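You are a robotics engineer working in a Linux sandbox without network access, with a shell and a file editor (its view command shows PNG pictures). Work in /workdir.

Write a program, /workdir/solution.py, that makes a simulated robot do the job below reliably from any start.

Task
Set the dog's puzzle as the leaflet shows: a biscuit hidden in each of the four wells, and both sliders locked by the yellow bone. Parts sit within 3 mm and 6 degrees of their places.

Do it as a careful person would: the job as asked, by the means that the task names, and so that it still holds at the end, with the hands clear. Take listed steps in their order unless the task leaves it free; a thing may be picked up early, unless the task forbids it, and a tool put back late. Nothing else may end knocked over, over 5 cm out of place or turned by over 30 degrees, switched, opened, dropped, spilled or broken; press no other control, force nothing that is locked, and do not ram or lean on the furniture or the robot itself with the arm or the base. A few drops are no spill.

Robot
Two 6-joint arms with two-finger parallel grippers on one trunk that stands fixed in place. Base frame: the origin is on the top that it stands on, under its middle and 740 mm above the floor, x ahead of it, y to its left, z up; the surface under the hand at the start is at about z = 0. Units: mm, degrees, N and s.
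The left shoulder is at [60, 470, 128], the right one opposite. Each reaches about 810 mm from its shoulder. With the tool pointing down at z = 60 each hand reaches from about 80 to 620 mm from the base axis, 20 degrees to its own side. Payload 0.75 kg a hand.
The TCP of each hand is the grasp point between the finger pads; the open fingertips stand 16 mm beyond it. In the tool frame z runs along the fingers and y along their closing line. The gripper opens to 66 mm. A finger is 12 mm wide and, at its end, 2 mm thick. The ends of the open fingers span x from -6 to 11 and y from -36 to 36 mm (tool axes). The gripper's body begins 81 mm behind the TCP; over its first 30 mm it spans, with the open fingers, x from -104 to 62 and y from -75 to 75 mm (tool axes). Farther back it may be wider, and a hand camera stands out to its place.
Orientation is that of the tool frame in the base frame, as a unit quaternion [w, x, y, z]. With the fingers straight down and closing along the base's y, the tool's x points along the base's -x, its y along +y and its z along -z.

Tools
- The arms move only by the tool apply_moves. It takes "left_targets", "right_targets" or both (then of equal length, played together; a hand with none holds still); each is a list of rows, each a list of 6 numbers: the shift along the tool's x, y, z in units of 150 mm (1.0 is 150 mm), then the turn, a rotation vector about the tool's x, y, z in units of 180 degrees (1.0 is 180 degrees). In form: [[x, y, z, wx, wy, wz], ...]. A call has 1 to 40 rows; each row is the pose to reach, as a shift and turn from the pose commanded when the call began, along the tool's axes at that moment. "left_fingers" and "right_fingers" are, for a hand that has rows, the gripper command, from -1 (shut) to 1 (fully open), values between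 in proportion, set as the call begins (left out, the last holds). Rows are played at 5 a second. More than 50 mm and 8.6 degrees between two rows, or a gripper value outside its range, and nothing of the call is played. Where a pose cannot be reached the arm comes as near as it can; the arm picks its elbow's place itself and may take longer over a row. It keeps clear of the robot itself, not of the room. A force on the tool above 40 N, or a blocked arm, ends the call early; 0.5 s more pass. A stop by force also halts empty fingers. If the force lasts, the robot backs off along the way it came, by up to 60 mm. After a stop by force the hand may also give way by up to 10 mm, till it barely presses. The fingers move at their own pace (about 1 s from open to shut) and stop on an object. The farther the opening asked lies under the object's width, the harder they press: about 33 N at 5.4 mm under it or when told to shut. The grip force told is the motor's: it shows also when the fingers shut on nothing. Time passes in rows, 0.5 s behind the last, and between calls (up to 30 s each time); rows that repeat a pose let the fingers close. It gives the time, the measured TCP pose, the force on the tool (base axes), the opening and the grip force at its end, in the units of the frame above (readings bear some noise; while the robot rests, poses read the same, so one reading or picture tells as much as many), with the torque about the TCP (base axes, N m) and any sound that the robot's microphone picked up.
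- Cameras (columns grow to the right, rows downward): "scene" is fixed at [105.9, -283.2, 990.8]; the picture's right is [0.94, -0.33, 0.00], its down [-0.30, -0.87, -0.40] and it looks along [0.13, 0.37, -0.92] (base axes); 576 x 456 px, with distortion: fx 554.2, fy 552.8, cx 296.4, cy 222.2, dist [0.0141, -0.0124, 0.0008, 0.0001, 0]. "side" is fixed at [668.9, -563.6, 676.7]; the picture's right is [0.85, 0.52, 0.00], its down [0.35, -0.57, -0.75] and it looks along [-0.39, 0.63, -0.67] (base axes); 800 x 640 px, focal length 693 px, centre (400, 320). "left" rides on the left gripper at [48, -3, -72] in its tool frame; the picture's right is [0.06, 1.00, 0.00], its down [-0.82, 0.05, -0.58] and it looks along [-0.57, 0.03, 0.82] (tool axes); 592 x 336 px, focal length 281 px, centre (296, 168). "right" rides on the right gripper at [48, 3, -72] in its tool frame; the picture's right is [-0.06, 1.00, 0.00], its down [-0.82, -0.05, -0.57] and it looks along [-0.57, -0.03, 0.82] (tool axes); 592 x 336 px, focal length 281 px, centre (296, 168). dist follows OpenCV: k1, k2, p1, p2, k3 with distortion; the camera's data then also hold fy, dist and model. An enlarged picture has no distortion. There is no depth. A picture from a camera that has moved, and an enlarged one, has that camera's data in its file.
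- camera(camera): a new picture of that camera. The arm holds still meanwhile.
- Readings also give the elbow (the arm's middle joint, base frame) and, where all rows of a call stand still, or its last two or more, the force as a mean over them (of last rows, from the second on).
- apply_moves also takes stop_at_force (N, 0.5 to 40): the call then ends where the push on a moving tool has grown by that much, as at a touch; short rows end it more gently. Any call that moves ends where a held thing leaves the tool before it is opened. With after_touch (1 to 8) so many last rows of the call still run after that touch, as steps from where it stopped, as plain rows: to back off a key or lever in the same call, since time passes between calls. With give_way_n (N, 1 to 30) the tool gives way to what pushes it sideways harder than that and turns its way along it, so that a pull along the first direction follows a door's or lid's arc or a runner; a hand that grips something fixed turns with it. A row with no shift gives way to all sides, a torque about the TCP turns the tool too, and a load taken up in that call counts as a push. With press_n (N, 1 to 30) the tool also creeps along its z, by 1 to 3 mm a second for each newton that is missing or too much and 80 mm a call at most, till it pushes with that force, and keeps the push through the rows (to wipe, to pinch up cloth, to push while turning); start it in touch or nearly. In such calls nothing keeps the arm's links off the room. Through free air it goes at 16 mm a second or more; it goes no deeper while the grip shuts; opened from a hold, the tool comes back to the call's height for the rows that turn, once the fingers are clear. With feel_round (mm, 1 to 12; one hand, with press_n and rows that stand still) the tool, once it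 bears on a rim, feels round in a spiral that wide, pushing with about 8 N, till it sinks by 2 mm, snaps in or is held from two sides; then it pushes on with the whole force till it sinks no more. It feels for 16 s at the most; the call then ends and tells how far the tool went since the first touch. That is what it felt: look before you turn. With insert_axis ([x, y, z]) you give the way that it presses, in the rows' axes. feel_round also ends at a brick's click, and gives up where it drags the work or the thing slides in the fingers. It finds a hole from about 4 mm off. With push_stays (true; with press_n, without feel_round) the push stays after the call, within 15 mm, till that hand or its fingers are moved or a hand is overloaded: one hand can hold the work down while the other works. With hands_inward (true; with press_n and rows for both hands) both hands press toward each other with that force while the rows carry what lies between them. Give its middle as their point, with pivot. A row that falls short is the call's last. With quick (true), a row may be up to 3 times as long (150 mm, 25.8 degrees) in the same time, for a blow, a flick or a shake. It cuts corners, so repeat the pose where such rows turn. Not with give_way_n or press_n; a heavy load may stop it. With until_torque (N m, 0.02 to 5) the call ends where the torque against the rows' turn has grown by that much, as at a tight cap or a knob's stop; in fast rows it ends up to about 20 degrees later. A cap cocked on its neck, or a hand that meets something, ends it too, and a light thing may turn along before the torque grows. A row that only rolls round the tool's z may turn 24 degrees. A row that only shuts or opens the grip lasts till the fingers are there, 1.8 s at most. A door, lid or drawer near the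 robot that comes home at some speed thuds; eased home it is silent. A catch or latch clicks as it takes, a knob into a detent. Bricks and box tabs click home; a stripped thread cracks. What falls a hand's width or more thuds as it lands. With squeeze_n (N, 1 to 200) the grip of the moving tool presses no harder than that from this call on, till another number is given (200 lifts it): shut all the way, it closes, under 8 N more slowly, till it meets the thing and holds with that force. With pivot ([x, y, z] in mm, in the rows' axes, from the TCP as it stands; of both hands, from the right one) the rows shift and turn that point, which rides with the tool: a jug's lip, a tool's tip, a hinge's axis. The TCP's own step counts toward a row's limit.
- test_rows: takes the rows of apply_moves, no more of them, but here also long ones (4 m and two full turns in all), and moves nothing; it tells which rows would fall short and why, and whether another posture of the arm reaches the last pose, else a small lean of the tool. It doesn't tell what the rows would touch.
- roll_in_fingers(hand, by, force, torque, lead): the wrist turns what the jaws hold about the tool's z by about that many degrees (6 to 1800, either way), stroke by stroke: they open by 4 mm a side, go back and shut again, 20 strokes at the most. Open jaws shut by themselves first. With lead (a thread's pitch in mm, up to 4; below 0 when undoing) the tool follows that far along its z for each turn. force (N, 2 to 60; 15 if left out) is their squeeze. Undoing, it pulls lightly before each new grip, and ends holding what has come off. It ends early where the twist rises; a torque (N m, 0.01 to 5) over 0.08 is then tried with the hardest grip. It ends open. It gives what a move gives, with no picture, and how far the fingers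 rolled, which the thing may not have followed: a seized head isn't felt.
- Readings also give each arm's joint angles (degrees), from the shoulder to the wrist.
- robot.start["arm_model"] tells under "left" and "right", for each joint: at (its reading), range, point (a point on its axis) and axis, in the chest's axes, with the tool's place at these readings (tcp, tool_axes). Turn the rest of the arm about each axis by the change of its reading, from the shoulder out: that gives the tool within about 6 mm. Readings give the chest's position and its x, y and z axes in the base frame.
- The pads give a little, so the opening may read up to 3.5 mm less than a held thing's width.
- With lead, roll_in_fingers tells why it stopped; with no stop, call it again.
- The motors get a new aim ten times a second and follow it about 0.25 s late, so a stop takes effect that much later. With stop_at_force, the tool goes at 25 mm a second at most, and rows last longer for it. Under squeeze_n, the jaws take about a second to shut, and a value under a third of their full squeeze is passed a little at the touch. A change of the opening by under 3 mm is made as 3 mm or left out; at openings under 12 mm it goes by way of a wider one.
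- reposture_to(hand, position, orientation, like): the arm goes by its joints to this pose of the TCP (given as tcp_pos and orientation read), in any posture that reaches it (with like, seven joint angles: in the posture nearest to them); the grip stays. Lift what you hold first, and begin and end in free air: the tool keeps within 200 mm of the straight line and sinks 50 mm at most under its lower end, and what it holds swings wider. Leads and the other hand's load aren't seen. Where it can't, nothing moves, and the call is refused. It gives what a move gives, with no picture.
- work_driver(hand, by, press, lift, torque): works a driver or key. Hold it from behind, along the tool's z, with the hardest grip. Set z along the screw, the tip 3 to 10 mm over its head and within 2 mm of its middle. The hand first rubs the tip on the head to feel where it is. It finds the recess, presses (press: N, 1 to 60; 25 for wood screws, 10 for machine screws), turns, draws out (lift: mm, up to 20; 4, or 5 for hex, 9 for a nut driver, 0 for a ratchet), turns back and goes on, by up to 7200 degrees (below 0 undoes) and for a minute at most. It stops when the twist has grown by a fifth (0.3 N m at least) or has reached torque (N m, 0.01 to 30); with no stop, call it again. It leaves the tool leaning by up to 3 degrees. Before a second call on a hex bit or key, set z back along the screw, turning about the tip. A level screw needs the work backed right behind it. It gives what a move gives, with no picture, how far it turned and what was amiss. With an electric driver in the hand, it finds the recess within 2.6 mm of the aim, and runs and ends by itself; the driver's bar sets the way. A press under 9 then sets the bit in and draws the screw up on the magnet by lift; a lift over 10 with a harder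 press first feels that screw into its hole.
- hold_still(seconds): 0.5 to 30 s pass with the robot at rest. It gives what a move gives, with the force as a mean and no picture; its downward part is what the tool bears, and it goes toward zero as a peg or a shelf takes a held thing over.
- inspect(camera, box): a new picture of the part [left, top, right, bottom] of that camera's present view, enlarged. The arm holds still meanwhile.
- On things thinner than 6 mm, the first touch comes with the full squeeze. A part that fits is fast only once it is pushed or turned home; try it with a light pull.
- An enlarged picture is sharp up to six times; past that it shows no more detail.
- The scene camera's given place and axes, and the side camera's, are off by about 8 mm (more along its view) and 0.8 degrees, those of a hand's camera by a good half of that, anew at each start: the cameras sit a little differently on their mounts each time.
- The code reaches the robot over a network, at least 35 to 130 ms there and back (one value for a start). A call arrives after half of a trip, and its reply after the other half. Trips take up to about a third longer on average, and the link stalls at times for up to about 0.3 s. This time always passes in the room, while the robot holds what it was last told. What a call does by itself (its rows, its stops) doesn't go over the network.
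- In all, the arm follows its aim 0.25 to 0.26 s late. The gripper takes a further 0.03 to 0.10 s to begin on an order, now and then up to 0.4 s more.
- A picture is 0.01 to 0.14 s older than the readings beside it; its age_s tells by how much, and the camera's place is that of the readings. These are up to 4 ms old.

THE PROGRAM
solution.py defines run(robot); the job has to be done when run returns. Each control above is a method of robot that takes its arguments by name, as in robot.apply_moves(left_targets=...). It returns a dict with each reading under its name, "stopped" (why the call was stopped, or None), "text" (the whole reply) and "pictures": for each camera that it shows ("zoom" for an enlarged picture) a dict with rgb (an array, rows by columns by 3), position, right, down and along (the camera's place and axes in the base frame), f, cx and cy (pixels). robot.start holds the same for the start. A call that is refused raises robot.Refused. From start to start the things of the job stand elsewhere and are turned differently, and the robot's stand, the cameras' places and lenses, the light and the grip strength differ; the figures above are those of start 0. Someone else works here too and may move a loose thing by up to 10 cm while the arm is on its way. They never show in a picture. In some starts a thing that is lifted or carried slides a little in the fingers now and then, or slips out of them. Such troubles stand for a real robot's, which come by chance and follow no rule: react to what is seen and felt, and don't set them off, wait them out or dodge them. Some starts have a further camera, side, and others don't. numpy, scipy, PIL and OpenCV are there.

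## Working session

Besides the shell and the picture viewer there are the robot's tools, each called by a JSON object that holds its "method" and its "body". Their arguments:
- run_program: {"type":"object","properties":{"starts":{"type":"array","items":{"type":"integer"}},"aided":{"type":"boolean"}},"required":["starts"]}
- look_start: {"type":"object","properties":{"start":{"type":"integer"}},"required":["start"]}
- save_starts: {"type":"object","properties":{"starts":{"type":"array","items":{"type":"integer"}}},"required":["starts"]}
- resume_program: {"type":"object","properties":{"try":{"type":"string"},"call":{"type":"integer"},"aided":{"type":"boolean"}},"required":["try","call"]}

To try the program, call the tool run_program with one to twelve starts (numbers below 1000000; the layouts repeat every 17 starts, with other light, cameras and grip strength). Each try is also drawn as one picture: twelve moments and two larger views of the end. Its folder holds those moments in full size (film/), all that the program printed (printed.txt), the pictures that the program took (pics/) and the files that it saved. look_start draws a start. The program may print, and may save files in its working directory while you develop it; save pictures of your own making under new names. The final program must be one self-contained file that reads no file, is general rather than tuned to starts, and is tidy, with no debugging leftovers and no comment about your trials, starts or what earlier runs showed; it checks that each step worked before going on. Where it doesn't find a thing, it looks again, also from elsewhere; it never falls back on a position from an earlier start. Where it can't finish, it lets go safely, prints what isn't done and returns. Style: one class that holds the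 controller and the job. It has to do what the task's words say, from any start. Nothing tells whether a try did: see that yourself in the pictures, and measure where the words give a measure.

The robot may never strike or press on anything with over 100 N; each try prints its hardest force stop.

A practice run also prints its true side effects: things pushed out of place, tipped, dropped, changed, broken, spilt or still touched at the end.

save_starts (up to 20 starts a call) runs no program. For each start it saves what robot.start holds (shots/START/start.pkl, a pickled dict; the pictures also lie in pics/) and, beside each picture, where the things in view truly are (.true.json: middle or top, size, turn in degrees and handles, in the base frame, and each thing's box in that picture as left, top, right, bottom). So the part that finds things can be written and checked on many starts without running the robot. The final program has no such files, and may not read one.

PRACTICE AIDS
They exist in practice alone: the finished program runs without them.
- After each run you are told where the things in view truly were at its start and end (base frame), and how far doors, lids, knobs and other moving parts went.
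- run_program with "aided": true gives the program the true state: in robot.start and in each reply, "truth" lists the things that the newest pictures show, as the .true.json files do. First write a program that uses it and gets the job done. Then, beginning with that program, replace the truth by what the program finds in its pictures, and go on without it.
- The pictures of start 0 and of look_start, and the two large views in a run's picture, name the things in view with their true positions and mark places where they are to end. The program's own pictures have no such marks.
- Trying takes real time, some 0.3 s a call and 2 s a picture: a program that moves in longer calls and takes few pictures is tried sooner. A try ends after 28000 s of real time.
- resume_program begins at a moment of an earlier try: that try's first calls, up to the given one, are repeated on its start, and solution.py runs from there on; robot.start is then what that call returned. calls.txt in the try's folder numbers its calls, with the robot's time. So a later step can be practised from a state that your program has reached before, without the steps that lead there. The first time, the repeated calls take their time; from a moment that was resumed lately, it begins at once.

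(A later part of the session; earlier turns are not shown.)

{"method": "run_program", "body": {"starts": [152,153,154,155,156,157,158,159,160,161,162,163], "aided": true}}

```text
start 152: the program ran to its end; ended at 770 s after 551 calls; force stops 0; side effects: none; picture: runs/042_start152/film.png
truly, at the start (base frame, mm): dog puzzle board middle [388.0, 234.0, 21.0], turned -40.0 degrees; dog biscuit middle [320.0, 28.0, 8.0], turned 47.0 degrees; dog biscuit middle [383.0, -62.0, 8.0], turned 52.0 degrees; dog biscuit middle [165.0, -92.0, 8.0], turned 159.0 degrees; dog biscuit middle [7.0, -116.0, 8.0], turned 15.0 degrees; blue slider middle [79.0, -105.0, 18.0], turned -135.0 degrees; blue slider middle [128.0, 210.0, 18.0], turned -107.0 degrees; yellow bone block middle [11.0, 284.0, 17.0], turned 123.0 degrees; red round cover middle [232.0, 28.0, 26.0], turned 85.0 degrees; green square cover middle [1.0, -221.0, 20.0], turned 117.0 degrees
truly, at the end (base frame, mm): dog puzzle board middle [387.0, 235.0, 21.0], turned -40.0 degrees; dog biscuit middle [403.0, 169.0, 17.0], turned -23.0 degrees; dog biscuit middle [375.0, 303.0, 17.0], turned 82.0 degrees; dog biscuit middle [319.0, 239.0, 17.0], turned 106.0 degrees; dog biscuit middle [455.0, 237.0, 17.0], turned -10.0 degrees; blue slider middle [405.0, 168.0, 47.0], turned -40.0 degrees; blue slider middle [319.0, 240.0, 47.0], turned -40.0 degrees; yellow bone block middle [361.0, 205.0, 46.0], turned -39.0 degrees; red round cover middle [375.0, 304.0, 55.0], turned 120.0 degrees; green square cover middle [455.0, 237.0, 49.0], turned 140.0 degrees
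The puzzle is set.
 551  769.5 END cpu 25

start 153: the program ran to its end; ended at 635 s after 459 calls; force stops 0; side effects: none; picture: runs/042_start153/film.png
truly, at the start (base frame, mm): dog puzzle board middle [356.0, 23.0, 21.0], turned -84.0 degrees; dog biscuit middle [188.0, 38.0, 8.0], turned -76.0 degrees; dog biscuit middle [165.0, 224.0, 8.0], turned 82.0 degrees; dog biscuit middle [162.0, 106.0, 8.0], turned 42.0 degrees; dog biscuit middle [262.0, 236.0, 8.0], turned 154.0 degrees; blue slider middle [369.0, 212.0, 18.0], turned 172.0 degrees; blue slider middle [378.0, -181.0, 18.0], turned -9.0 degrees; yellow bone block middle [193.0, -121.0, 17.0], turned 39.0 degrees; red round cover middle [471.0, -257.0, 26.0], turned 173.0 degrees; green square cover middle [506.0, 126.0, 20.0], turned -180.0 degrees; leaflet middle [645.0, 67.0, 133.0], turned -90.0 degrees
truly, at the end (base frame, mm): dog puzzle board middle [350.0, 21.0, 21.0], turned -84.0 degrees; dog biscuit middle [315.0, -37.0, 17.0], turned -130.0 degrees; dog biscuit middle [390.0, 78.0, 17.0], turned 106.0 degrees; dog biscuit middle [305.0, 73.0, 17.0], turned 18.0 degrees; dog biscuit middle [399.0, -26.0, 17.0], turned 158.0 degrees; blue slider middle [305.0, 73.0, 47.0], turned 96.0 degrees; blue slider middle [315.0, -39.0, 47.0], turned 96.0 degrees; yellow bone block middle [309.0, 16.0, 46.0], turned 96.0 degrees; red round cover middle [389.0, 77.0, 55.0], turned -165.0 degrees; green square cover middle [400.0, -26.0, 49.0], turned -174.0 degrees
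The puzzle is set.
 459  635.0 END cpu 22

start 154: the program ran to its end; ended at 709 s after 510 calls; force stops 0; side effects: none; picture: runs/042_start154/film.png
truly, at the start (base frame, mm): dog puzzle board middle [352.0, 49.0, 21.0], turned 12.0 degrees; dog biscuit middle [307.0, -190.0, 8.0], turned 6.0 degrees; dog biscuit middle [252.0, -252.0, 8.0], turned -2.0 degrees; dog biscuit middle [-1.0, -146.0, 8.0], turned 12.0 degrees; dog biscuit middle [4.0, -205.0, 8.0], turned 139.0 degrees; blue slider middle [108.0, -156.0, 18.0], turned 151.0 degrees; blue slider middle [82.0, 304.0, 18.0], turned 2.0 degrees; yellow bone block middle [198.0, 274.0, 17.0], turned 87.0 degrees; red round cover middle [151.0, 90.0, 26.0], turned 155.0 degrees; green square cover middle [378.0, -195.0, 20.0], turned -8.0 degrees
truly, at the end (base frame, mm): dog puzzle board middle [352.0, 48.0, 21.0], turned 11.0 degrees; dog biscuit middle [414.0, 18.0, 17.0], turned 45.0 degrees; dog biscuit middle [292.0, 83.0, 17.0], turned 27.0 degrees; blue slider middle [414.0, 20.0, 47.0], turned -169.0 degrees; blue slider middle [305.0, -3.0, 47.0], turned -169.0 degrees; yellow bone block middle [359.0, 9.0, 46.0], turned 11.0 degrees; red round cover middle [292.0, 84.0, 55.0], turned 168.0 degrees; green square cover middle [394.0, 102.0, 49.0], turned 11.0 degrees
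Setback: the biscuit is no longer where it was
The puzzle is set.
 510  709.3 END cpu 25

start 155: the program ran to its end; ended at 710 s after 517 calls; force stops 0; side effects: none; picture: runs/042_start155/film.png
truly, at the start (base frame, mm): dog puzzle board middle [350.0, 9.0, 21.0], turned 170.0 degrees; dog biscuit middle [374.0, -197.0, 8.0], turned -108.0 degrees; dog biscuit middle [214.0, -271.0, 8.0], turned 128.0 degrees; dog biscuit middle [157.0, -223.0, 8.0], turned 46.0 degrees; dog biscuit middle [4.0, -251.0, 8.0], turned 93.0 degrees; blue slider middle [47.0, -135.0, 18.0], turned -99.0 degrees; blue slider middle [-5.0, 225.0, 18.0], turned -141.0 degrees; yellow bone block middle [352.0, 239.0, 17.0], turned -126.0 degrees; red round cover middle [135.0, -29.0, 26.0], turned 115.0 degrees; green square cover middle [219.0, -164.0, 20.0], turned 78.0 degrees
truly, at the end (base frame, mm): dog puzzle board middle [346.0, 13.0, 21.0], turned 171.0 degrees; dog biscuit middle [298.0, 59.0, 17.0], turned -74.0 degrees; dog biscuit middle [389.0, -41.0, 17.0], turned 130.0 degrees; dog biscuit middle [407.0, 42.0, 17.0], turned 51.0 degrees; dog biscuit middle [288.0, -25.0, 17.0], turned 127.0 degrees; blue slider middle [298.0, 61.0, 47.0], turned 171.0 degrees; blue slider middle [408.0, 43.0, 47.0], turned -9.0 degrees; yellow bone block middle [354.0, 51.0, 46.0], turned -9.0 degrees; red round cover middle [390.0, -42.0, 55.0], turned 46.0 degrees; green square cover middle [287.0, -25.0, 49.0], turned 81.0 degrees
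The puzzle is set.
 517  709.9 END cpu 22

start 156: the program ran to its end; ended at 676 s after 486 calls; force stops 0; side effects: none; picture: runs/042_start156/film.png
truly, at the start (base frame, mm): dog puzzle board middle [193.0, 9.0, 21.0], turned 164.0 degrees; dog biscuit middle [121.0, 205.0, 8.0], turned 95.0 degrees; dog biscuit middle [125.0, 264.0, 8.0], turned -52.0 degrees; dog biscuit middle [229.0, 206.0, 8.0], turned 66.0 degrees; dog biscuit middle [208.0, 302.0, 8.0], turned 133.0 degrees; blue slider middle [306.0, 243.0, 18.0], turned 1.0 degrees; blue slider middle [251.0, -254.0, 18.0], turned -129.0 degrees; yellow bone block middle [284.0, -352.0, 17.0], turned 164.0 degrees; red round cover middle [405.0, -160.0, 26.0], turned 14.0 degrees; green square cover middle [347.0, 386.0, 20.0], turned 133.0 degrees; leaflet middle [563.0, 181.0, 133.0], turned -71.0 degrees
truly, at the end (base frame, mm): dog puzzle board middle [192.0, 7.0, 21.0], turned 163.0 degrees; dog biscuit middle [229.0, -52.0, 17.0], turned 81.0 degrees; dog biscuit middle [257.0, 30.0, 17.0], turned -101.0 degrees; dog biscuit middle [130.0, -21.0, 17.0], turned 150.0 degrees; dog biscuit middle [152.0, 60.0, 17.0], turned 59.0 degrees; blue slider middle [257.0, 30.0, 47.0], turned -17.0 degrees; blue slider middle [151.0, 61.0, 47.0], turned 163.0 degrees; yellow bone block middle [204.0, 45.0, 46.0], turned 163.0 degrees; red round cover middle [228.0, -53.0, 55.0], turned -138.0 degrees; green square cover middle [129.0, -21.0, 49.0], turned -107.0 degrees
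The puzzle is set.
 486  675.5 END cpu 24

start 157: the program ran to its end; ended at 683 s after 503 calls; force stops 0; side effects: none; picture: runs/042_start157/film.png
truly, at the start (base frame, mm): dog puzzle board middle [213.0, -97.0, 21.0], turned -180.0 degrees; dog biscuit middle [355.0, 61.0, 8.0], turned 12.0 degrees; dog biscuit middle [285.0, 185.0, 8.0], turned 50.0 degrees; dog biscuit middle [432.0, 24.0, 8.0], turned -33.0 degrees; dog biscuit middle [388.0, 210.0, 8.0], turned -165.0 degrees; blue slider middle [463.0, 124.0, 18.0], turned -3.0 degrees; blue slider middle [340.0, -245.0, 18.0], turned 166.0 degrees; yellow bone block middle [132.0, -323.0, 17.0], turned -28.0 degrees; red round cover middle [242.0, -277.0, 26.0], turned 33.0 degrees; green square cover middle [316.0, 308.0, 20.0], turned -15.0 degrees; leaflet middle [631.0, -97.0, 133.0], turned -90.0 degrees
truly, at the end (base frame, mm): dog puzzle board middle [214.0, -94.0, 21.0], turned 180.0 degrees; dog biscuit middle [159.0, -53.0, 17.0], turned -13.0 degrees; dog biscuit middle [162.0, -140.0, 17.0], turned -75.0 degrees; dog biscuit middle [266.0, -141.0, 17.0], turned -14.0 degrees; dog biscuit middle [270.0, -54.0, 17.0], turned 150.0 degrees; blue slider middle [158.0, -55.0, 47.0], turned 0.0 degrees; blue slider middle [270.0, -54.0, 47.0], turned 0.0 degrees; yellow bone block middle [214.0, -55.0, 46.0], turned 0.0 degrees; red round cover middle [266.0, -140.0, 55.0], turned -176.0 degrees; green square cover middle [162.0, -139.0, 49.0], turned 0.0 degrees
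Setback: the left hand cannot put the biscuit there as it holds it
Setback: the slider needs another grip
The puzzle is set.
 503  683.0 END cpu 22

start 158: the program ran to its end; ended at 670 s after 495 calls; force stops 0; side effects: none; picture: runs/042_start158/film.png
truly, at the start (base frame, mm): dog puzzle board middle [245.0, 10.0, 21.0], turned 137.0 degrees; dog biscuit middle [234.0, 221.0, 8.0], turned -103.0 degrees; dog biscuit middle [253.0, 272.0, 8.0], turned -14.0 degrees; dog biscuit middle [315.0, 250.0, 8.0], turned -86.0 degrees; dog biscuit middle [373.0, 280.0, 8.0], turned 67.0 degrees; blue slider middle [477.0, 101.0, 18.0], turned 114.0 degrees; blue slider middle [299.0, -316.0, 18.0], turned 159.0 degrees; yellow bone block middle [198.0, -230.0, 17.0], turned 177.0 degrees; red round cover middle [479.0, -200.0, 26.0], turned 169.0 degrees; green square cover middle [468.0, 314.0, 20.0], turned -37.0 degrees; leaflet middle [662.0, 50.0, 133.0], turned -82.0 degrees
truly, at the end (base frame, mm): dog puzzle board middle [242.0, 5.0, 21.0], turned 138.0 degrees; dog biscuit middle [172.0, 6.0, 17.0], turned -135.0 degrees; dog biscuit middle [229.0, 72.0, 17.0], turned -43.0 degrees; dog biscuit middle [249.0, -65.0, 17.0], turned 25.0 degrees; blue slider middle [228.0, 72.0, 47.0], turned 137.0 degrees; blue slider middle [310.0, -4.0, 47.0], turned 138.0 degrees; yellow bone block middle [270.0, 34.0, 46.0], turned 138.0 degrees; red round cover middle [249.0, -65.0, 55.0], turned -160.0 degrees; green square cover middle [172.0, 7.0, 49.0], turned -42.0 degrees
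Setback: the slider needs another grip
Setback: the slider is no longer where it was
The puzzle is set.
 495  669.7 END cpu 25

start 159: the program ran to its end; ended at 650 s after 456 calls; force stops 0; side effects: none; picture: runs/042_start159/film.png
truly, at the start (base frame, mm): dog puzzle board middle [235.0, -42.0, 21.0], turned 28.0 degrees; dog biscuit middle [186.0, 129.0, 8.0], turned -64.0 degrees; dog biscuit middle [148.0, 283.0, 8.0], turned -57.0 degrees; dog biscuit middle [322.0, 209.0, 8.0], turned 60.0 degrees; dog biscuit middle [291.0, 309.0, 8.0], turned 67.0 degrees; blue slider middle [438.0, 224.0, 18.0], turned 110.0 degrees; blue slider middle [304.0, -372.0, 18.0], turned 136.0 degrees; yellow bone block middle [493.0, -245.0, 17.0], turned 25.0 degrees; red round cover middle [210.0, -317.0, 26.0], turned -109.0 degrees; green square cover middle [359.0, 300.0, 20.0], turned -30.0 degrees; leaflet middle [640.0, 60.0, 133.0], turned -96.0 degrees
truly, at the end (base frame, mm): dog puzzle board middle [234.0, -43.0, 21.0], turned 28.0 degrees; dog biscuit middle [205.0, -103.0, 17.0], turned -83.0 degrees; dog biscuit middle [259.0, 22.0, 17.0], turned -13.0 degrees; dog biscuit middle [302.0, -51.0, 17.0], turned 48.0 degrees; dog biscuit middle [167.0, -28.0, 17.0], turned -52.0 degrees; blue slider middle [302.0, -51.0, 47.0], turned 28.0 degrees; blue slider middle [204.0, -105.0, 47.0], turned -152.0 degrees; yellow bone block middle [252.0, -79.0, 46.0], turned 28.0 degrees; red round cover middle [167.0, -28.0, 55.0], turned 52.0 degrees; green square cover middle [259.0, 23.0, 49.0], turned -152.0 degrees
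The puzzle is set.
 456  650.3 END cpu 21

start 160: the program ran to its end; ended at 631 s after 478 calls; force stops 0; side effects: none; picture: runs/042_start160/film.png
truly, at the start (base frame, mm): dog puzzle board middle [308.0, -64.0, 21.0], turned -180.0 degrees; dog biscuit middle [265.0, 106.0, 8.0], turned -91.0 degrees; dog biscuit middle [206.0, 140.0, 8.0], turned 158.0 degrees; dog biscuit middle [258.0, 166.0, 8.0], turned -132.0 degrees; dog biscuit middle [198.0, 251.0, 8.0], turned 165.0 degrees; blue slider middle [418.0, 126.0, 18.0], turned -173.0 degrees; blue slider middle [283.0, -294.0, 18.0], turned -17.0 degrees; yellow bone block middle [160.0, -241.0, 17.0], turned 74.0 degrees; red round cover middle [380.0, -206.0, 26.0], turned 110.0 degrees; green square cover middle [304.0, 319.0, 20.0], turned 172.0 degrees; leaflet middle [586.0, -112.0, 133.0], turned -97.0 degrees
truly, at the end (base frame, mm): dog puzzle board middle [307.0, -64.0, 21.0], turned 180.0 degrees; dog biscuit middle [360.0, -108.0, 17.0], turned -119.0 degrees; dog biscuit middle [256.0, -110.0, 17.0], turned 139.0 degrees; blue slider middle [251.0, -24.0, 47.0], turned 180.0 degrees; blue slider middle [363.0, -23.0, 47.0], turned 0.0 degrees; yellow bone block middle [308.0, -24.0, 46.0], turned -180.0 degrees; red round cover middle [358.0, -110.0, 55.0], turned 127.0 degrees; green square cover middle [255.0, -109.0, 49.0], turned 180.0 degrees
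Setback: the slider needs another grip
Setback: the slider needs another grip
Setback: the right hand was stopped: stopped in row 7 (right hand): the held thing left the tool; the commanded pose is now the measured one
Setback: the right hand was stopped: out of reach
The puzzle is set.
 478  631.4 END cpu 25

start 161: the program ran to its end; ended at 584 s after 435 calls; force stops 0; side effects: none; picture: runs/042_start161/film.png
truly, at the start (base frame, mm): dog puzzle board middle [219.0, 12.0, 21.0], turned -11.0 degrees; dog biscuit middle [234.0, 201.0, 8.0], turned 77.0 degrees; dog biscuit middle [251.0, 265.0, 8.0], turned -53.0 degrees; dog biscuit middle [325.0, 179.0, 8.0], turned 2.0 degrees; dog biscuit middle [332.0, 294.0, 8.0], turned 102.0 degrees; blue slider middle [462.0, 129.0, 18.0], turned -60.0 degrees; blue slider middle [325.0, -422.0, 18.0], turned -52.0 degrees; yellow bone block middle [292.0, -294.0, 17.0], turned 104.0 degrees; red round cover middle [209.0, -146.0, 26.0], turned 95.0 degrees; green square cover middle [494.0, 214.0, 20.0], turned -106.0 degrees; leaflet middle [632.0, -152.0, 133.0], turned -104.0 degrees
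truly, at the end (base frame, mm): dog puzzle board middle [218.0, 11.0, 21.0], turned -11.0 degrees; dog biscuit middle [278.0, 45.0, 17.0], turned -71.0 degrees; dog biscuit middle [176.0, 67.0, 17.0], turned -157.0 degrees; dog biscuit middle [265.0, -39.0, 17.0], turned -69.0 degrees; dog biscuit middle [156.0, -17.0, 17.0], turned 3.0 degrees; blue slider middle [264.0, -40.0, 47.0], turned -11.0 degrees; blue slider middle [155.0, -17.0, 47.0], turned 169.0 degrees; yellow bone block middle [209.0, -29.0, 46.0], turned 169.0 degrees; red round cover middle [175.0, 65.0, 55.0], turned 112.0 degrees; green square cover middle [277.0, 47.0, 49.0], turned -101.0 degrees
The puzzle is set.
 435  583.7 END cpu 21

start 162: the program ran to its end; ended at 725 s after 546 calls; force stops 0; side effects: none; picture: runs/042_start162/film.png
truly, at the start (base frame, mm): dog puzzle board middle [369.0, -108.0, 21.0], turned -82.0 degrees; dog biscuit middle [175.0, -35.0, 8.0], turned 164.0 degrees; dog biscuit middle [244.0, 60.0, 8.0], turned 101.0 degrees; dog biscuit middle [443.0, 80.0, 8.0], turned -125.0 degrees; dog biscuit middle [336.0, 221.0, 8.0], turned -55.0 degrees; blue slider middle [377.0, 89.0, 18.0], turned 0.0 degrees; blue slider middle [347.0, -320.0, 18.0], turned 90.0 degrees; yellow bone block middle [458.0, -429.0, 17.0], turned -22.0 degrees; red round cover middle [160.0, -248.0, 26.0], turned -90.0 degrees; green square cover middle [357.0, 294.0, 20.0], turned -133.0 degrees; leaflet middle [640.0, -10.0, 133.0], turned -76.0 degrees
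truly, at the end (base frame, mm): dog puzzle board middle [365.0, -111.0, 21.0], turned -82.0 degrees; dog biscuit middle [334.0, -171.0, 17.0], turned -130.0 degrees; dog biscuit middle [419.0, -156.0, 17.0], turned 73.0 degrees; dog biscuit middle [404.0, -53.0, 17.0], turned -150.0 degrees; dog biscuit middle [319.0, -61.0, 17.0], turned 143.0 degrees; blue slider middle [333.0, -173.0, 47.0], turned 98.0 degrees; blue slider middle [318.0, -61.0, 47.0], turned -82.0 degrees; yellow bone block middle [325.0, -118.0, 46.0], turned 98.0 degrees; red round cover middle [403.0, -54.0, 55.0], turned -98.0 degrees; green square cover middle [418.0, -157.0, 49.0], turned -82.0 degrees
Setback: the biscuit is no longer where it was
Setback: the slider is not where it was
The puzzle is set.
 546  725.4 END cpu 27

start 163: the program ran to its end; ended at 702 s after 477 calls; force stops 0; side effects: none; picture: runs/042_start163/film.png
truly, at the start (base frame, mm): dog puzzle board middle [217.0, -48.0, 21.0], turned -92.0 degrees; dog biscuit middle [-5.0, 223.0, 8.0], turned 141.0 degrees; dog biscuit middle [141.0, 304.0, 8.0], turned 40.0 degrees; dog biscuit middle [72.0, 88.0, 8.0], turned 164.0 degrees; dog biscuit middle [234.0, 221.0, 8.0], turned 138.0 degrees; blue slider middle [233.0, 134.0, 18.0], turned 179.0 degrees; blue slider middle [108.0, -309.0, 18.0], turned -42.0 degrees; yellow bone block middle [16.0, -172.0, 17.0], turned 152.0 degrees; red round cover middle [284.0, -230.0, 26.0], turned 115.0 degrees; green square cover middle [219.0, 340.0, 20.0], turned 50.0 degrees; leaflet middle [511.0, -137.0, 133.0], turned -86.0 degrees
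truly, at the end (base frame, mm): dog puzzle board middle [217.0, -48.0, 21.0], turned -92.0 degrees; dog biscuit middle [265.0, 3.0, 17.0], turned -166.0 degrees; dog biscuit middle [262.0, -101.0, 17.0], turned -106.0 degrees; dog biscuit middle [175.0, -103.0, 17.0], turned -92.0 degrees; dog biscuit middle [180.0, 10.0, 17.0], turned 123.0 degrees; blue slider middle [175.0, -103.0, 47.0], turned -92.0 degrees; blue slider middle [179.0, 9.0, 47.0], turned -92.0 degrees; yellow bone block middle [177.0, -48.0, 46.0], turned 87.0 degrees; red round cover middle [265.0, 1.0, 55.0], turned 128.0 degrees; green square cover middle [261.0, -101.0, 49.0], turned 88.0 degrees
The puzzle is set.
 477  702.3 END cpu 23
```

```bash
cd /workdir/runs; for d in 042_start*; do echo "== $d"; grep -E "BISC|FINAL|SETBACK|STOPPED|NOTE" $d/trace.txt | cut -c1-260; done
```

```text
== 042_start152
 125  168.1 NOTE centre from [-0.9 -1.4]
 139  185.8 NOTE centred to [0.2 -0.2]
 139  185.8 NOTE centre from [-1.2 -3.4]
 159  211.4 NOTE centred to [-2.2 -0.3]
 159  211.4 NOTE centre from [-2.2 -0.3]
 176  232.5 NOTE centred to [-0.8 -0.4]
 207  272.4 NOTE centre from [0.6 2.7]
 225  298.6 NOTE centred to [-1.2 -1.0]
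 551  769.5 BISC [0.8 -0.6 0.0] tilt 0 yaw -0 | [-0.8 -0.3 0.0] tilt 0 yaw -0 | [-0.9 -1.6 0.0] tilt 0 yaw -0 | [-1.2 -0.8 0.0] tilt 0 yaw 0
 551  769.5 FINAL sl[0.2 0.1 0.5] tilt 0 yaw 0 | sl[1.4 0.2 0.5] tilt 0 yaw 0 | bo[-0.6 0.3 0.0] tilt 0 yaw 1 | ro[-1.5 -0.9 0.0] tilt 0 yaw 0 | sq[-1.2 -0.8 0.0] tilt 0 yaw 0
== 042_start153
 261  352.4 NOTE centre from [-0.1 1.6]
 278  375.5 NOTE centred to [-1.0 0.0]
 459  635.0 BISC [-0.9 0.7 0.0] tilt 0 yaw 0 | [-1.5 -0.9 0.0] tilt 0 yaw -0 | [-0.5 -0.3 0.0] tilt 0 yaw -0 | [-0.1 -2.2 0.0] tilt 0 yaw 0
 459  635.0 FINAL sl[-0.9 0.7 0.5] tilt 0 yaw 0 | sl[0.5 -1.1 0.5] tilt 0 yaw 0 | bo[0.7 -1.3 0.0] tilt 0 yaw 0 | ro[0.4 -1.4 0.0] tilt 0 yaw -0 | sq[-0.0 -1.2 0.0] tilt 0 yaw 0
== 042_start154
  49   77.8 SETBACK in pick : the biscuit is no longer where it was 
  92  138.2 NOTE centre from [-2.7 2.0]
 113  168.5 NOTE centred to [0.4 -0.7]
 177  240.7 NOTE centre from [1.7 1.1]
 196  267.8 NOTE centred to [0.1 -0.6]
 196  267.8 NOTE centre from [-2.7 0.8]
 217  301.8 NOTE centred to [-0.1 1.7]
 217  301.8 NOTE centre from [-0.1 1.7]
 234  321.9 NOTE centred to [0.1 0.6]
 268  373.2 NOTE centre from [1.3 1.1]
 289  405.0 NOTE centred to [0.1 -0.8]
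 510  709.3 BISC [3.3 85.8 0.0] tilt 0 yaw -0 | [-0.4 -1.3 0.0] tilt 0 yaw 0 | [-0.2 -0.2 0.0] tilt 0 yaw -0 | [3.1 -87.3 0.0] tilt 0 yaw 0
 510  709.3 FINAL sl[-0.4 -1.1 0.5] tilt 0 yaw 0 | sl[0.0 0.7 0.5] tilt 0 yaw 0 | bo[-0.6 0.4 0.0] tilt 0 yaw 0 | ro[-0.0 0.8 0.0] tilt 0 yaw 0 | sq[-0.5 -1.0 0.0] tilt 0 yaw 0
== 042_start155
 211  268.8 NOTE centre from [2.8 -0.7]
 233  305.7 NOTE centred to [0.7 1.0]
 233  305.7 NOTE centre from [0.5 2.5]
 254  335.8 NOTE centred to [-0.7 1.3]
 517  709.9 BISC [-0.2 1.8 0.0] tilt 0 yaw -0 | [-0.9 2.1 0.0] tilt 0 yaw 0 | [1.1 0.6 0.0] tilt 0 yaw 0 | [-0.7 0.6 0.0] tilt 0 yaw 0
 517  709.9 FINAL sl[-1.0 0.7 0.5] tilt 0 yaw 0 | sl[-0.6 0.1 0.5] tilt 0 yaw 0 | bo[-2.0 1.2 0.0] tilt 0 yaw 0 | ro[-0.1 1.4 0.0] tilt 0 yaw -0 | sq[0.3 0.8 0.0] tilt 0 yaw 0
== 042_start156
  96  138.6 NOTE centre from [1.5 -2.2]
 110  157.7 NOTE centred to [-0.7 -0.3]
 162  225.2 NOTE centre from [1.5 -0.4]
 180  251.5 NOTE centred to [0.1 -0.8]
 215  295.1 NOTE centre from [-0.0 2.6]
 232  320.4 NOTE centred to [-0.6 0.4]
 307  422.3 NOTE centre from [-0.8 2.0]
 321  442.2 NOTE centred to [-0.4 0.8]
 383  519.4 NOTE centre from [0.4 -1.6]
 402  547.1 NOTE centred to [-0.1 0.6]
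 486  675.5 BISC [0.1 -1.0 -0.0] tilt 0 yaw 0 | [-1.8 1.0 -0.0] tilt 0 yaw 0 | [-0.6 -0.4 -0.0] tilt 0 yaw -0 | [-0.9 -1.1 -0.0] tilt 0 yaw 0
 486  675.5 FINAL sl[0.1 -1.0 0.5] tilt 0 yaw 0 | sl[-0.5 0.3 0.5] tilt 0 yaw 0 | bo[-0.4 0.2 -0.0] tilt 0 yaw 0 | ro[0.0 0.9 -0.0] tilt 0 yaw -0 | sq[0.1 -0.8 -0.0] tilt 0 yaw 0
== 042_start157
 103  137.4 NOTE centre from [0.2 1.8]
 121  165.4 NOTE centred to [-0.3 -0.7]
 157  206.6 NOTE centre from [-2.7 -3.6]
 176  230.2 NOTE centred to [0.2 0.4]
 189  250.9 SETBACK in carry : the left hand cannot put the biscuit there as it holds it 
 233  310.9 NOTE centre from [-3.0 2.6]
 256  347.4 NOTE centred to [0.2 -0.4]
 259  356.2 SETBACK in pick : the slider needs another grip 
 503  683.0 BISC [-0.5 -0.0 0.0] tilt 0 yaw -0 | [-0.5 -1.0 0.0] tilt 0 yaw 0 | [0.0 1.0 0.0] tilt 0 yaw 0 | [-0.0 0.0 0.0] tilt 0 yaw -0
 503  683.0 FINAL sl[-0.5 -0.0 0.5] tilt 0 yaw 0 | sl[0.5 1.0 0.5] tilt 0 yaw 0 | bo[0.0 1.0 0.0] tilt 0 yaw 0 | ro[0.0 0.0 0.0] tilt 0 yaw -0 | sq[-0.0 -1.0 0.0] tilt 0 yaw 0
== 042_start158
 166  225.8 NOTE centre from [-0.2 2.1]
 185  250.5 NOTE centred to [-1.4 -0.4]
 188  254.5 SETBACK in pick : the slider needs another grip 
 259  349.2 SETBACK in pick : the slider is no longer where it was 
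 301  408.0 NOTE centre from [-2.0 -1.3]
 320  435.1 NOTE centred to [-0.9 -0.3]
 388  526.8 NOTE centre from [-0.8 -1.5]
 410  554.9 NOTE centred to [-0.5 0.7]
 495  669.7 BISC [3.5 87.3 0.0] tilt 0 yaw -0 | [-1.0 -1.1 0.0] tilt 0 yaw 0 | [-0.0 1.3 0.0] tilt 0 yaw -0 | [0.7 0.1 0.0] tilt 0 yaw -0
 495  669.7 FINAL sl[-1.1 1.2 0.5] tilt 0 yaw 0 | sl[-0.3 -0.4 0.5] tilt 0 yaw -1 | bo[-1.4 -0.3 0.0] tilt 0 yaw 0 | ro[-0.0 1.3 0.0] tilt 0 yaw -0 | sq[1.4 -0.6 0.0] tilt 0 yaw 0
== 042_start159
 169  229.1 NOTE centre from [-1.2 -1.2]
 188  262.9 NOTE centred to [0.7 0.8]
 188  262.9 NOTE centre from [-0.8 1.3]
 205  292.0 NOTE centred to [0.1 0.9]
 205  292.0 NOTE centre from [-1.0 2.4]
 222  320.1 NOTE centred to [-0.7 -0.7]
 456  650.3 BISC [1.7 0.6 0.0] tilt 0 yaw 0 | [0.8 1.0 0.0] tilt 0 yaw -0 | [-0.1 -1.3 0.0] tilt 0 yaw 0 | [0.6 -0.3 0.0] tilt 0 yaw 0
 456  650.3 FINAL sl[-0.1 -0.7 0.5] tilt 0 yaw 0 | sl[0.8 1.0 0.5] tilt 0 yaw 0 | bo[-1.0 -0.2 0.0] tilt 0 yaw 0 | ro[-0.1 -1.3 0.0] tilt 0 yaw -0 | sq[1.1 0.5 0.0] tilt 0 yaw 0
== 042_start160
 102  138.7 NOTE centre from [-2.2 -1.5]
 121  162.2 NOTE centred to [-0.6 1.1]
 154  204.3 NOTE centre from [-0.2 -2.3]
 171  228.0 NOTE centred to [0.0 -0.9]
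 219  282.1 SETBACK in pick : the slider needs another grip 
 282  357.6 SETBACK in pick : the slider needs another grip 
 356  452.8 STOPPED stopped in row 7 (right hand): the held thing left the tool; the commanded pose is now the measured one | t: 452.8 / left_tcp_pos: [258.7, 502.8, 269.0] / left_orientation: [-0.006, -0.075, 0.997, 0.016] / left_ft_force: [-1.0, -0.8, -2.7] 
 356  452.8 SETBACK in follow : the right hand was stopped: stopped in row 7 (right hand): the held thing left the tool; the commanded pose is now the measured one 
 359  458.8 NOTE restated; lead [0.2 -0.0 -0.5 -0.0 0.1 0.2] moved [-0.4 -2.3 0.3 1.0 0.1 -0.3]
 360  463.7 NOTE SHORT ['row 22 (row 22: joint 4 at its end (1 is at the shoulder); short by 10.0 mm and 6.0 degrees)']
 360  463.7 SETBACK in follow : the right hand was stopped: out of reach 
 362  470.3 NOTE restated; lead [0.3 0.3 -0.7 -0.2 0.2 0.2] moved [-1.9 0.1 0.5 0.5 -1.1 -0.6]
 478  631.4 BISC [2.5 84.0 0.0] tilt 0 yaw 0 | [-4.5 86.0 0.0] tilt 0 yaw 0 | [-1.0 -2.0 0.0] tilt 0 yaw 0 | [-1.0 0.0 0.0] tilt 0 yaw 0
 478  631.4 FINAL sl[-0.5 -1.0 0.5] tilt 0 yaw 0 | sl[0.5 0.0 0.5] tilt 0 yaw 0 | bo[-1.0 0.0 0.0] tilt 0 yaw 0 | ro[1.0 -0.0 0.0] tilt 0 yaw 0 | sq[0.0 -1.0 0.0] tilt 0 yaw 0
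== 042_start161
 165  219.7 NOTE centre from [3.1 -0.1]
 184  243.4 NOTE centred to [0.8 -0.6]
 184  243.4 NOTE centre from [1.8 -2.2]
 199  266.2 NOTE centred to [0.5 -0.6]
 435  583.7 BISC [-0.0 0.7 0.0] tilt 0 yaw 0 | [0.2 -0.1 0.0] tilt 0 yaw -0 | [0.1 1.0 0.0] tilt 0 yaw 0 | [0.4 -1.2 0.0] tilt 0 yaw 0
 435  583.7 FINAL sl[-1.0 0.5 0.5] tilt 0 yaw 0 | sl[-0.6 -1.3 0.5] tilt 0 yaw 0 | bo[-1.2 -1.0 0.0] tilt 0 yaw 0 | ro[-0.5 -1.2 0.0] tilt 0 yaw -0 | sq[-1.0 0.6 0.0] tilt 0 yaw 0
== 042_start162
  53   80.5 SETBACK in pick : the biscuit is no longer where it was 
 206  271.3 NOTE centre from [-2.4 -0.6]
 228  308.5 NOTE centred to [-0.7 1.2]
 228  308.5 NOTE centre from [-1.7 3.5]
 245  332.6 NOTE centred to [-0.0 0.9]
 248  338.8 SETBACK in pick : the slider is not where it was 
 364  479.9 NOTE centre from [-0.9 1.8]
 381  503.8 NOTE centred to [-0.5 0.6]
 546  725.4 BISC [-0.4 1.4 0.0] tilt 0 yaw -0 | [-0.4 1.0 0.0] tilt 0 yaw 0 | [-0.0 0.7 0.0] tilt 0 yaw 0 | [0.1 1.2 0.0] tilt 0 yaw -0
 546  725.4 FINAL sl[-0.6 0.4 0.5] tilt 0 yaw 0 | sl[1.4 -0.3 0.5] tilt 0 yaw 0 | bo[1.4 -0.6 0.0] tilt 0 yaw 0 | ro[0.8 -0.4 0.0] tilt 0 yaw 0 | sq[0.9 0.1 0.0] tilt 0 yaw 0
== 042_start163
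  76  113.9 NOTE centre from [-2.6 0.6]
  92  141.2 NOTE centred to [-0.2 0.4]
 181  279.1 NOTE centre from [-2.3 1.4]
 202  310.6 NOTE centred to [-0.1 0.1]
 202  310.6 NOTE centre from [1.5 -2.5]
 221  343.8 NOTE centred to [1.5 -1.4]
 221  343.8 NOTE centre from [1.5 -1.4]
 235  361.6 NOTE centred to [-0.5 0.2]
 477  702.3 BISC [-1.2 1.0 0.0] tilt 0 yaw 0 | [0.9 -0.1 0.0] tilt 0 yaw 0 | [-0.6 0.2 0.0] tilt 0 yaw -0 | [-0.6 0.8 0.0] tilt 0 yaw -0
 477  702.3 FINAL sl[-0.1 0.0 0.5] tilt 0 yaw 0 | sl[0.9 -0.1 0.5] tilt 0 yaw 0 | bo[1.4 0.0 0.0] tilt 0 yaw -1 | ro[1.4 0.3 0.0] tilt 0 yaw -0 | sq[-0.6 -0.2 0.0] tilt 0 yaw 0
```

```bash
cd /workdir/runs; awk '$1>=325 && $1<=400' 042_start160/trace.txt | cut -c1-230 | grep -v "glide\|boardfit"
```

```text
 325  409.4       travel 36 miss [0.9 -0.4 0.2] low 114 stretch 0.84
 326  409.4     board True [0.2 0.0 0.5 -0.0 0.1 -0.1]
 328  413.0       travel 14 miss [0.3 0.1 2.5] low 79 stretch 0.88
 331  416.5     settle None 3 calls miss [0.7 0.5 -2.1] [-0.3 -0.3 0.2]
 332  418.2     settle None 0 calls miss [-0.1 0.3 1.3] [-0.1 -0.3 -0.3]
 334  420.2     board True [-0.3 0.0 0.1 0.0 0.1 0.1]
 336  422.0     board True [0.0 0.4 -0.1 0.1 0.1 0.0]
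 338  423.9     board True [-0.2 0.2 0.1 0.0 0.0 -0.1]
 338  423.9     settle None 0 calls miss [0.3 0.0 1.4] [-0.4 -0.2 0.4]
 342  430.3       travel 20 miss [-0.3 0.5 1.3] low 111 stretch 0.76
 343  430.3     board True [0.3 -0.2 0.2 -0.0 0.1 0.0]
 343  430.3   INSPECT slider True share 0.97 n 93 hug 0.98 afloat 19 [0.5 0.1 -0.1 0.3 0.0 0.1] true [1.5 1.0 0.5] tilt 0 yaw 0
 343  430.3 PLAN bone right [165 -243] -> [0 -40]  yaw 90 lean 10 cost 1.7
 345  436.2       travel 36 miss [2.7 1.3 5.0] low 252 stretch 0.64
 346  443.0       travel 36 miss [-2.3 -2.2 -1.5] low 86 stretch 0.53
 348  444.9       travel 16 miss [-1.2 -1.3 -0.4] low 46 stretch 0.48
 349  444.9       fit bone share 0.99 n 83 match 0.99 seen 0.92 [-0.0 0.2 -0.4 -0.2 0.1 -0.1]
 350  445.7     settle None 0 calls miss [-1.1 -1.5 -0.5] [-0.5 0.5 -0.3]
 352  447.7       fit bone share 0.92 n 97 match 1.00 seen 0.99 [0.3 0.2 -0.8 -0.2 -0.1 0.2]
 352  447.7     settle None 0 calls miss [-0.0 0.5 0.2] [0.1 -0.1 -0.2]
 355  450.2       fit bone share 0.93 n 64 match 1.00 seen 0.94 [0.2 -0.1 -0.7 -0.3 0.0 -0.3]
 355  450.2   picked span 49.3 grip err [-0.1 -0.7 0.1 0.0 0.2 -0.1]
 356  452.8 STOPPED stopped in row 7 (right hand): the held thing left the tool; the commanded pose is now the measured one | t: 452.8 / left_tcp_pos: [258.7, 502.8, 269.0] / left_orientation: [-0.006, -0.075, 0.997, 0.016] / left
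 356  452.8 SETBACK in follow : the right hand was stopped: stopped in row 7 (right hand): the held thing left the tool; the commanded pose is now the measured one 
 359  458.8 NOTE restated; lead [0.2 -0.0 -0.5 -0.0 0.1 0.2] moved [-0.4 -2.3 0.3 1.0 0.1 -0.3]
 360  463.7 NOTE SHORT ['row 22 (row 22: joint 4 at its end (1 is at the shoulder); short by 10.0 mm and 6.0 degrees)']
 360  463.7 SETBACK in follow : the right hand was stopped: out of reach 
 362  470.3 NOTE restated; lead [0.3 0.3 -0.7 -0.2 0.2 0.2] moved [-1.9 0.1 0.5 0.5 -1.1 -0.6]
 363  472.7       travel 36 miss [4.5 1.1 -2.7] low 244 stretch 0.64
 365  472.7 SURVEY board [311.4 -64.6 -179.8] leaflet [494.0 -102.0 -98.0 1.3] ['ro[386 -209]', 'sq[309 317]', 'bo[154 -241]']
 365  472.7 PLAN bone right [154 -241] -> [0 -40]  yaw 270 lean 0 cost 3.1
 367  480.4       travel 36 miss [0.4 2.9 -1.0] low 90 stretch 0.50
 369  482.1       travel 16 miss [0.4 0.5 0.1] low 45 stretch 0.47
 370  482.1       fit bone share 0.97 n 148 match 0.98 seen 1.00 [-0.5 0.3 -0.9 -0.0 -0.0 0.0]
 371  482.9     settle None 0 calls miss [0.8 0.8 -0.2] [-0.0 0.1 0.3]
 373  484.9       fit bone share 0.97 n 149 match 0.98 seen 1.00 [-0.1 -0.3 -0.7 -0.0 -0.0 -0.0]
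 373  484.9     settle None 0 calls miss [-0.4 -0.0 -0.1] [-0.1 0.1 -0.0]
 376  487.4       fit bone share 0.98 n 117 match 0.99 seen 0.95 [-0.2 0.0 -0.9 -0.0 -0.0 -0.0]
 376  487.4   picked span 49.3 grip err [0.1 -0.6 0.2 -0.1 -0.2 0.0]
 378  494.9       travel 28 miss [-0.0 -1.1 -3.0] low 80 stretch 0.82
 379  494.9       fit bone share 0.80 n 97 match 0.99 seen 0.95 [0.2 -0.0 -0.3 0.3 0.2 -0.0]
 379  494.9       fit bone share 0.81 n 101 match 0.99 seen 0.95 [-0.3 0.1 -0.2 0.3 1.9 -1.0]
 379  494.9       fit bone share 0.80 n 99 match 0.99 seen 0.95 [-0.3 0.1 -0.2 0.3 1.8 -1.0]
 379  494.9     grip change [0.2 -0.0 -0.3 0.3 0.2 -0.0] 49.3
 379  494.9     board True [-0.5 0.5 0.1 -0.0 -0.1 -0.0]
 380  497.2       travel 14 miss [0.5 0.1 -0.9] low 53 stretch 0.85
 380  497.2     settle None 0 calls miss [0.5 0.1 -0.9] [-0.1 0.2 -0.4]
 381  498.4     settle None 1 calls miss [0.0 0.6 1.3] [0.3 -0.1 -0.2]
 382  498.4       fit bone share 0.92 n 109 match 0.99 seen 0.94 [0.2 0.5 0.7 0.0 -0.3 0.2]
 382  498.4     grip change [0.2 0.5 0.7 0.0 -0.3 0.2] 49.3
 382  498.4     board False [0.0 0.0 0.1 -0.0 -0.1 -0.0]
 382  498.4     load at [-5.9 -45.1 51.8] tilt 7.1 lead [-0.3 -0.6 0.5 0.2 -0.5 -0.2]
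 383  499.6     settle None 1 calls miss [-0.8 0.1 1.2] [0.1 0.1 0.2]
 384  499.6       fit bone share 0.91 n 109 match 0.99 seen 0.94 [0.0 0.0 0.1 0.1 -0.1 0.1]
 384  499.6     grip change [0.0 0.0 0.1 0.1 -0.1 0.1] 49.3
 384  499.6     board False [0.0 0.0 0.1 -0.0 -0.1 -0.0]
 384  499.6     load at [-5.3 -45.1 51.4] tilt 6.9 lead [-0.3 -0.7 0.5 0.4 -0.6 -0.2]
 385  501.3     stage miss [-0.6 0.2 -0.5]
 386  502.6     stage miss [1.6 0.1 -1.1]
 387  503.8     stage miss [-0.4 0.4 2.6]
 388  505.4     stage miss [1.3 0.2 -0.6]
 389  506.5     stage miss [0.8 -0.4 1.9]
 390  510.7     stage miss [0.2 -1.1 0.8]
 391  510.7       fit bone share 0.47 n 37 match 0.92 seen 0.94 [-0.3 -0.4 0.4 0.0 -0.4 -0.4]
 391  510.7       fit bone share 0.91 n 110 match 0.98 seen 0.94 [-0.3 -1.8 1.1 -1.8 0.4 -0.5]
 391  510.7     grip change [-0.3 -1.8 1.1 -1.8 0.4 -0.5] 49.2
 391  510.7     board True [-0.8 0.1 0.4 0.1 -0.2 -0.1]
 391  510.7     load at [-0.6 -40.4 30.8] tilt 2.2 lead [0.1 0.1 -0.2 -0.0 0.1 -0.2]
 396  517.4       travel 20 miss [1.0 -1.4 0.1] low 120 stretch 0.89
 397  517.4     board True [0.7 -0.5 0.0 -0.0 -0.2 0.2]
 397  517.4   INSPECT bone True share 0.49 n 77 hug 0.91 afloat 0 [0.8 -1.0 -0.2 0.1 -0.1 -0.3] true [0.0 0.0 0.0] tilt 0 yaw 0
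 398  519.9       travel 36 miss [-0.3 1.0 0.8] low 119 stretch 0.84
 400  520.6     board True [0.5 0.2 0.3 -0.2 -0.0 -0.1]
 400  520.6   INSPECT biscuit True share 0.95 n 38 hug 0.00 afloat 0 [-0.0 -1.1 0.0 -0.0 0.0 -0.0] true [0.0 -1.0 0.0] tilt 0 yaw 0
 400  520.6 PLAN round cover right [390 -207] -> [-52 46]  yaw 285 lean 0 cost 0.1
```

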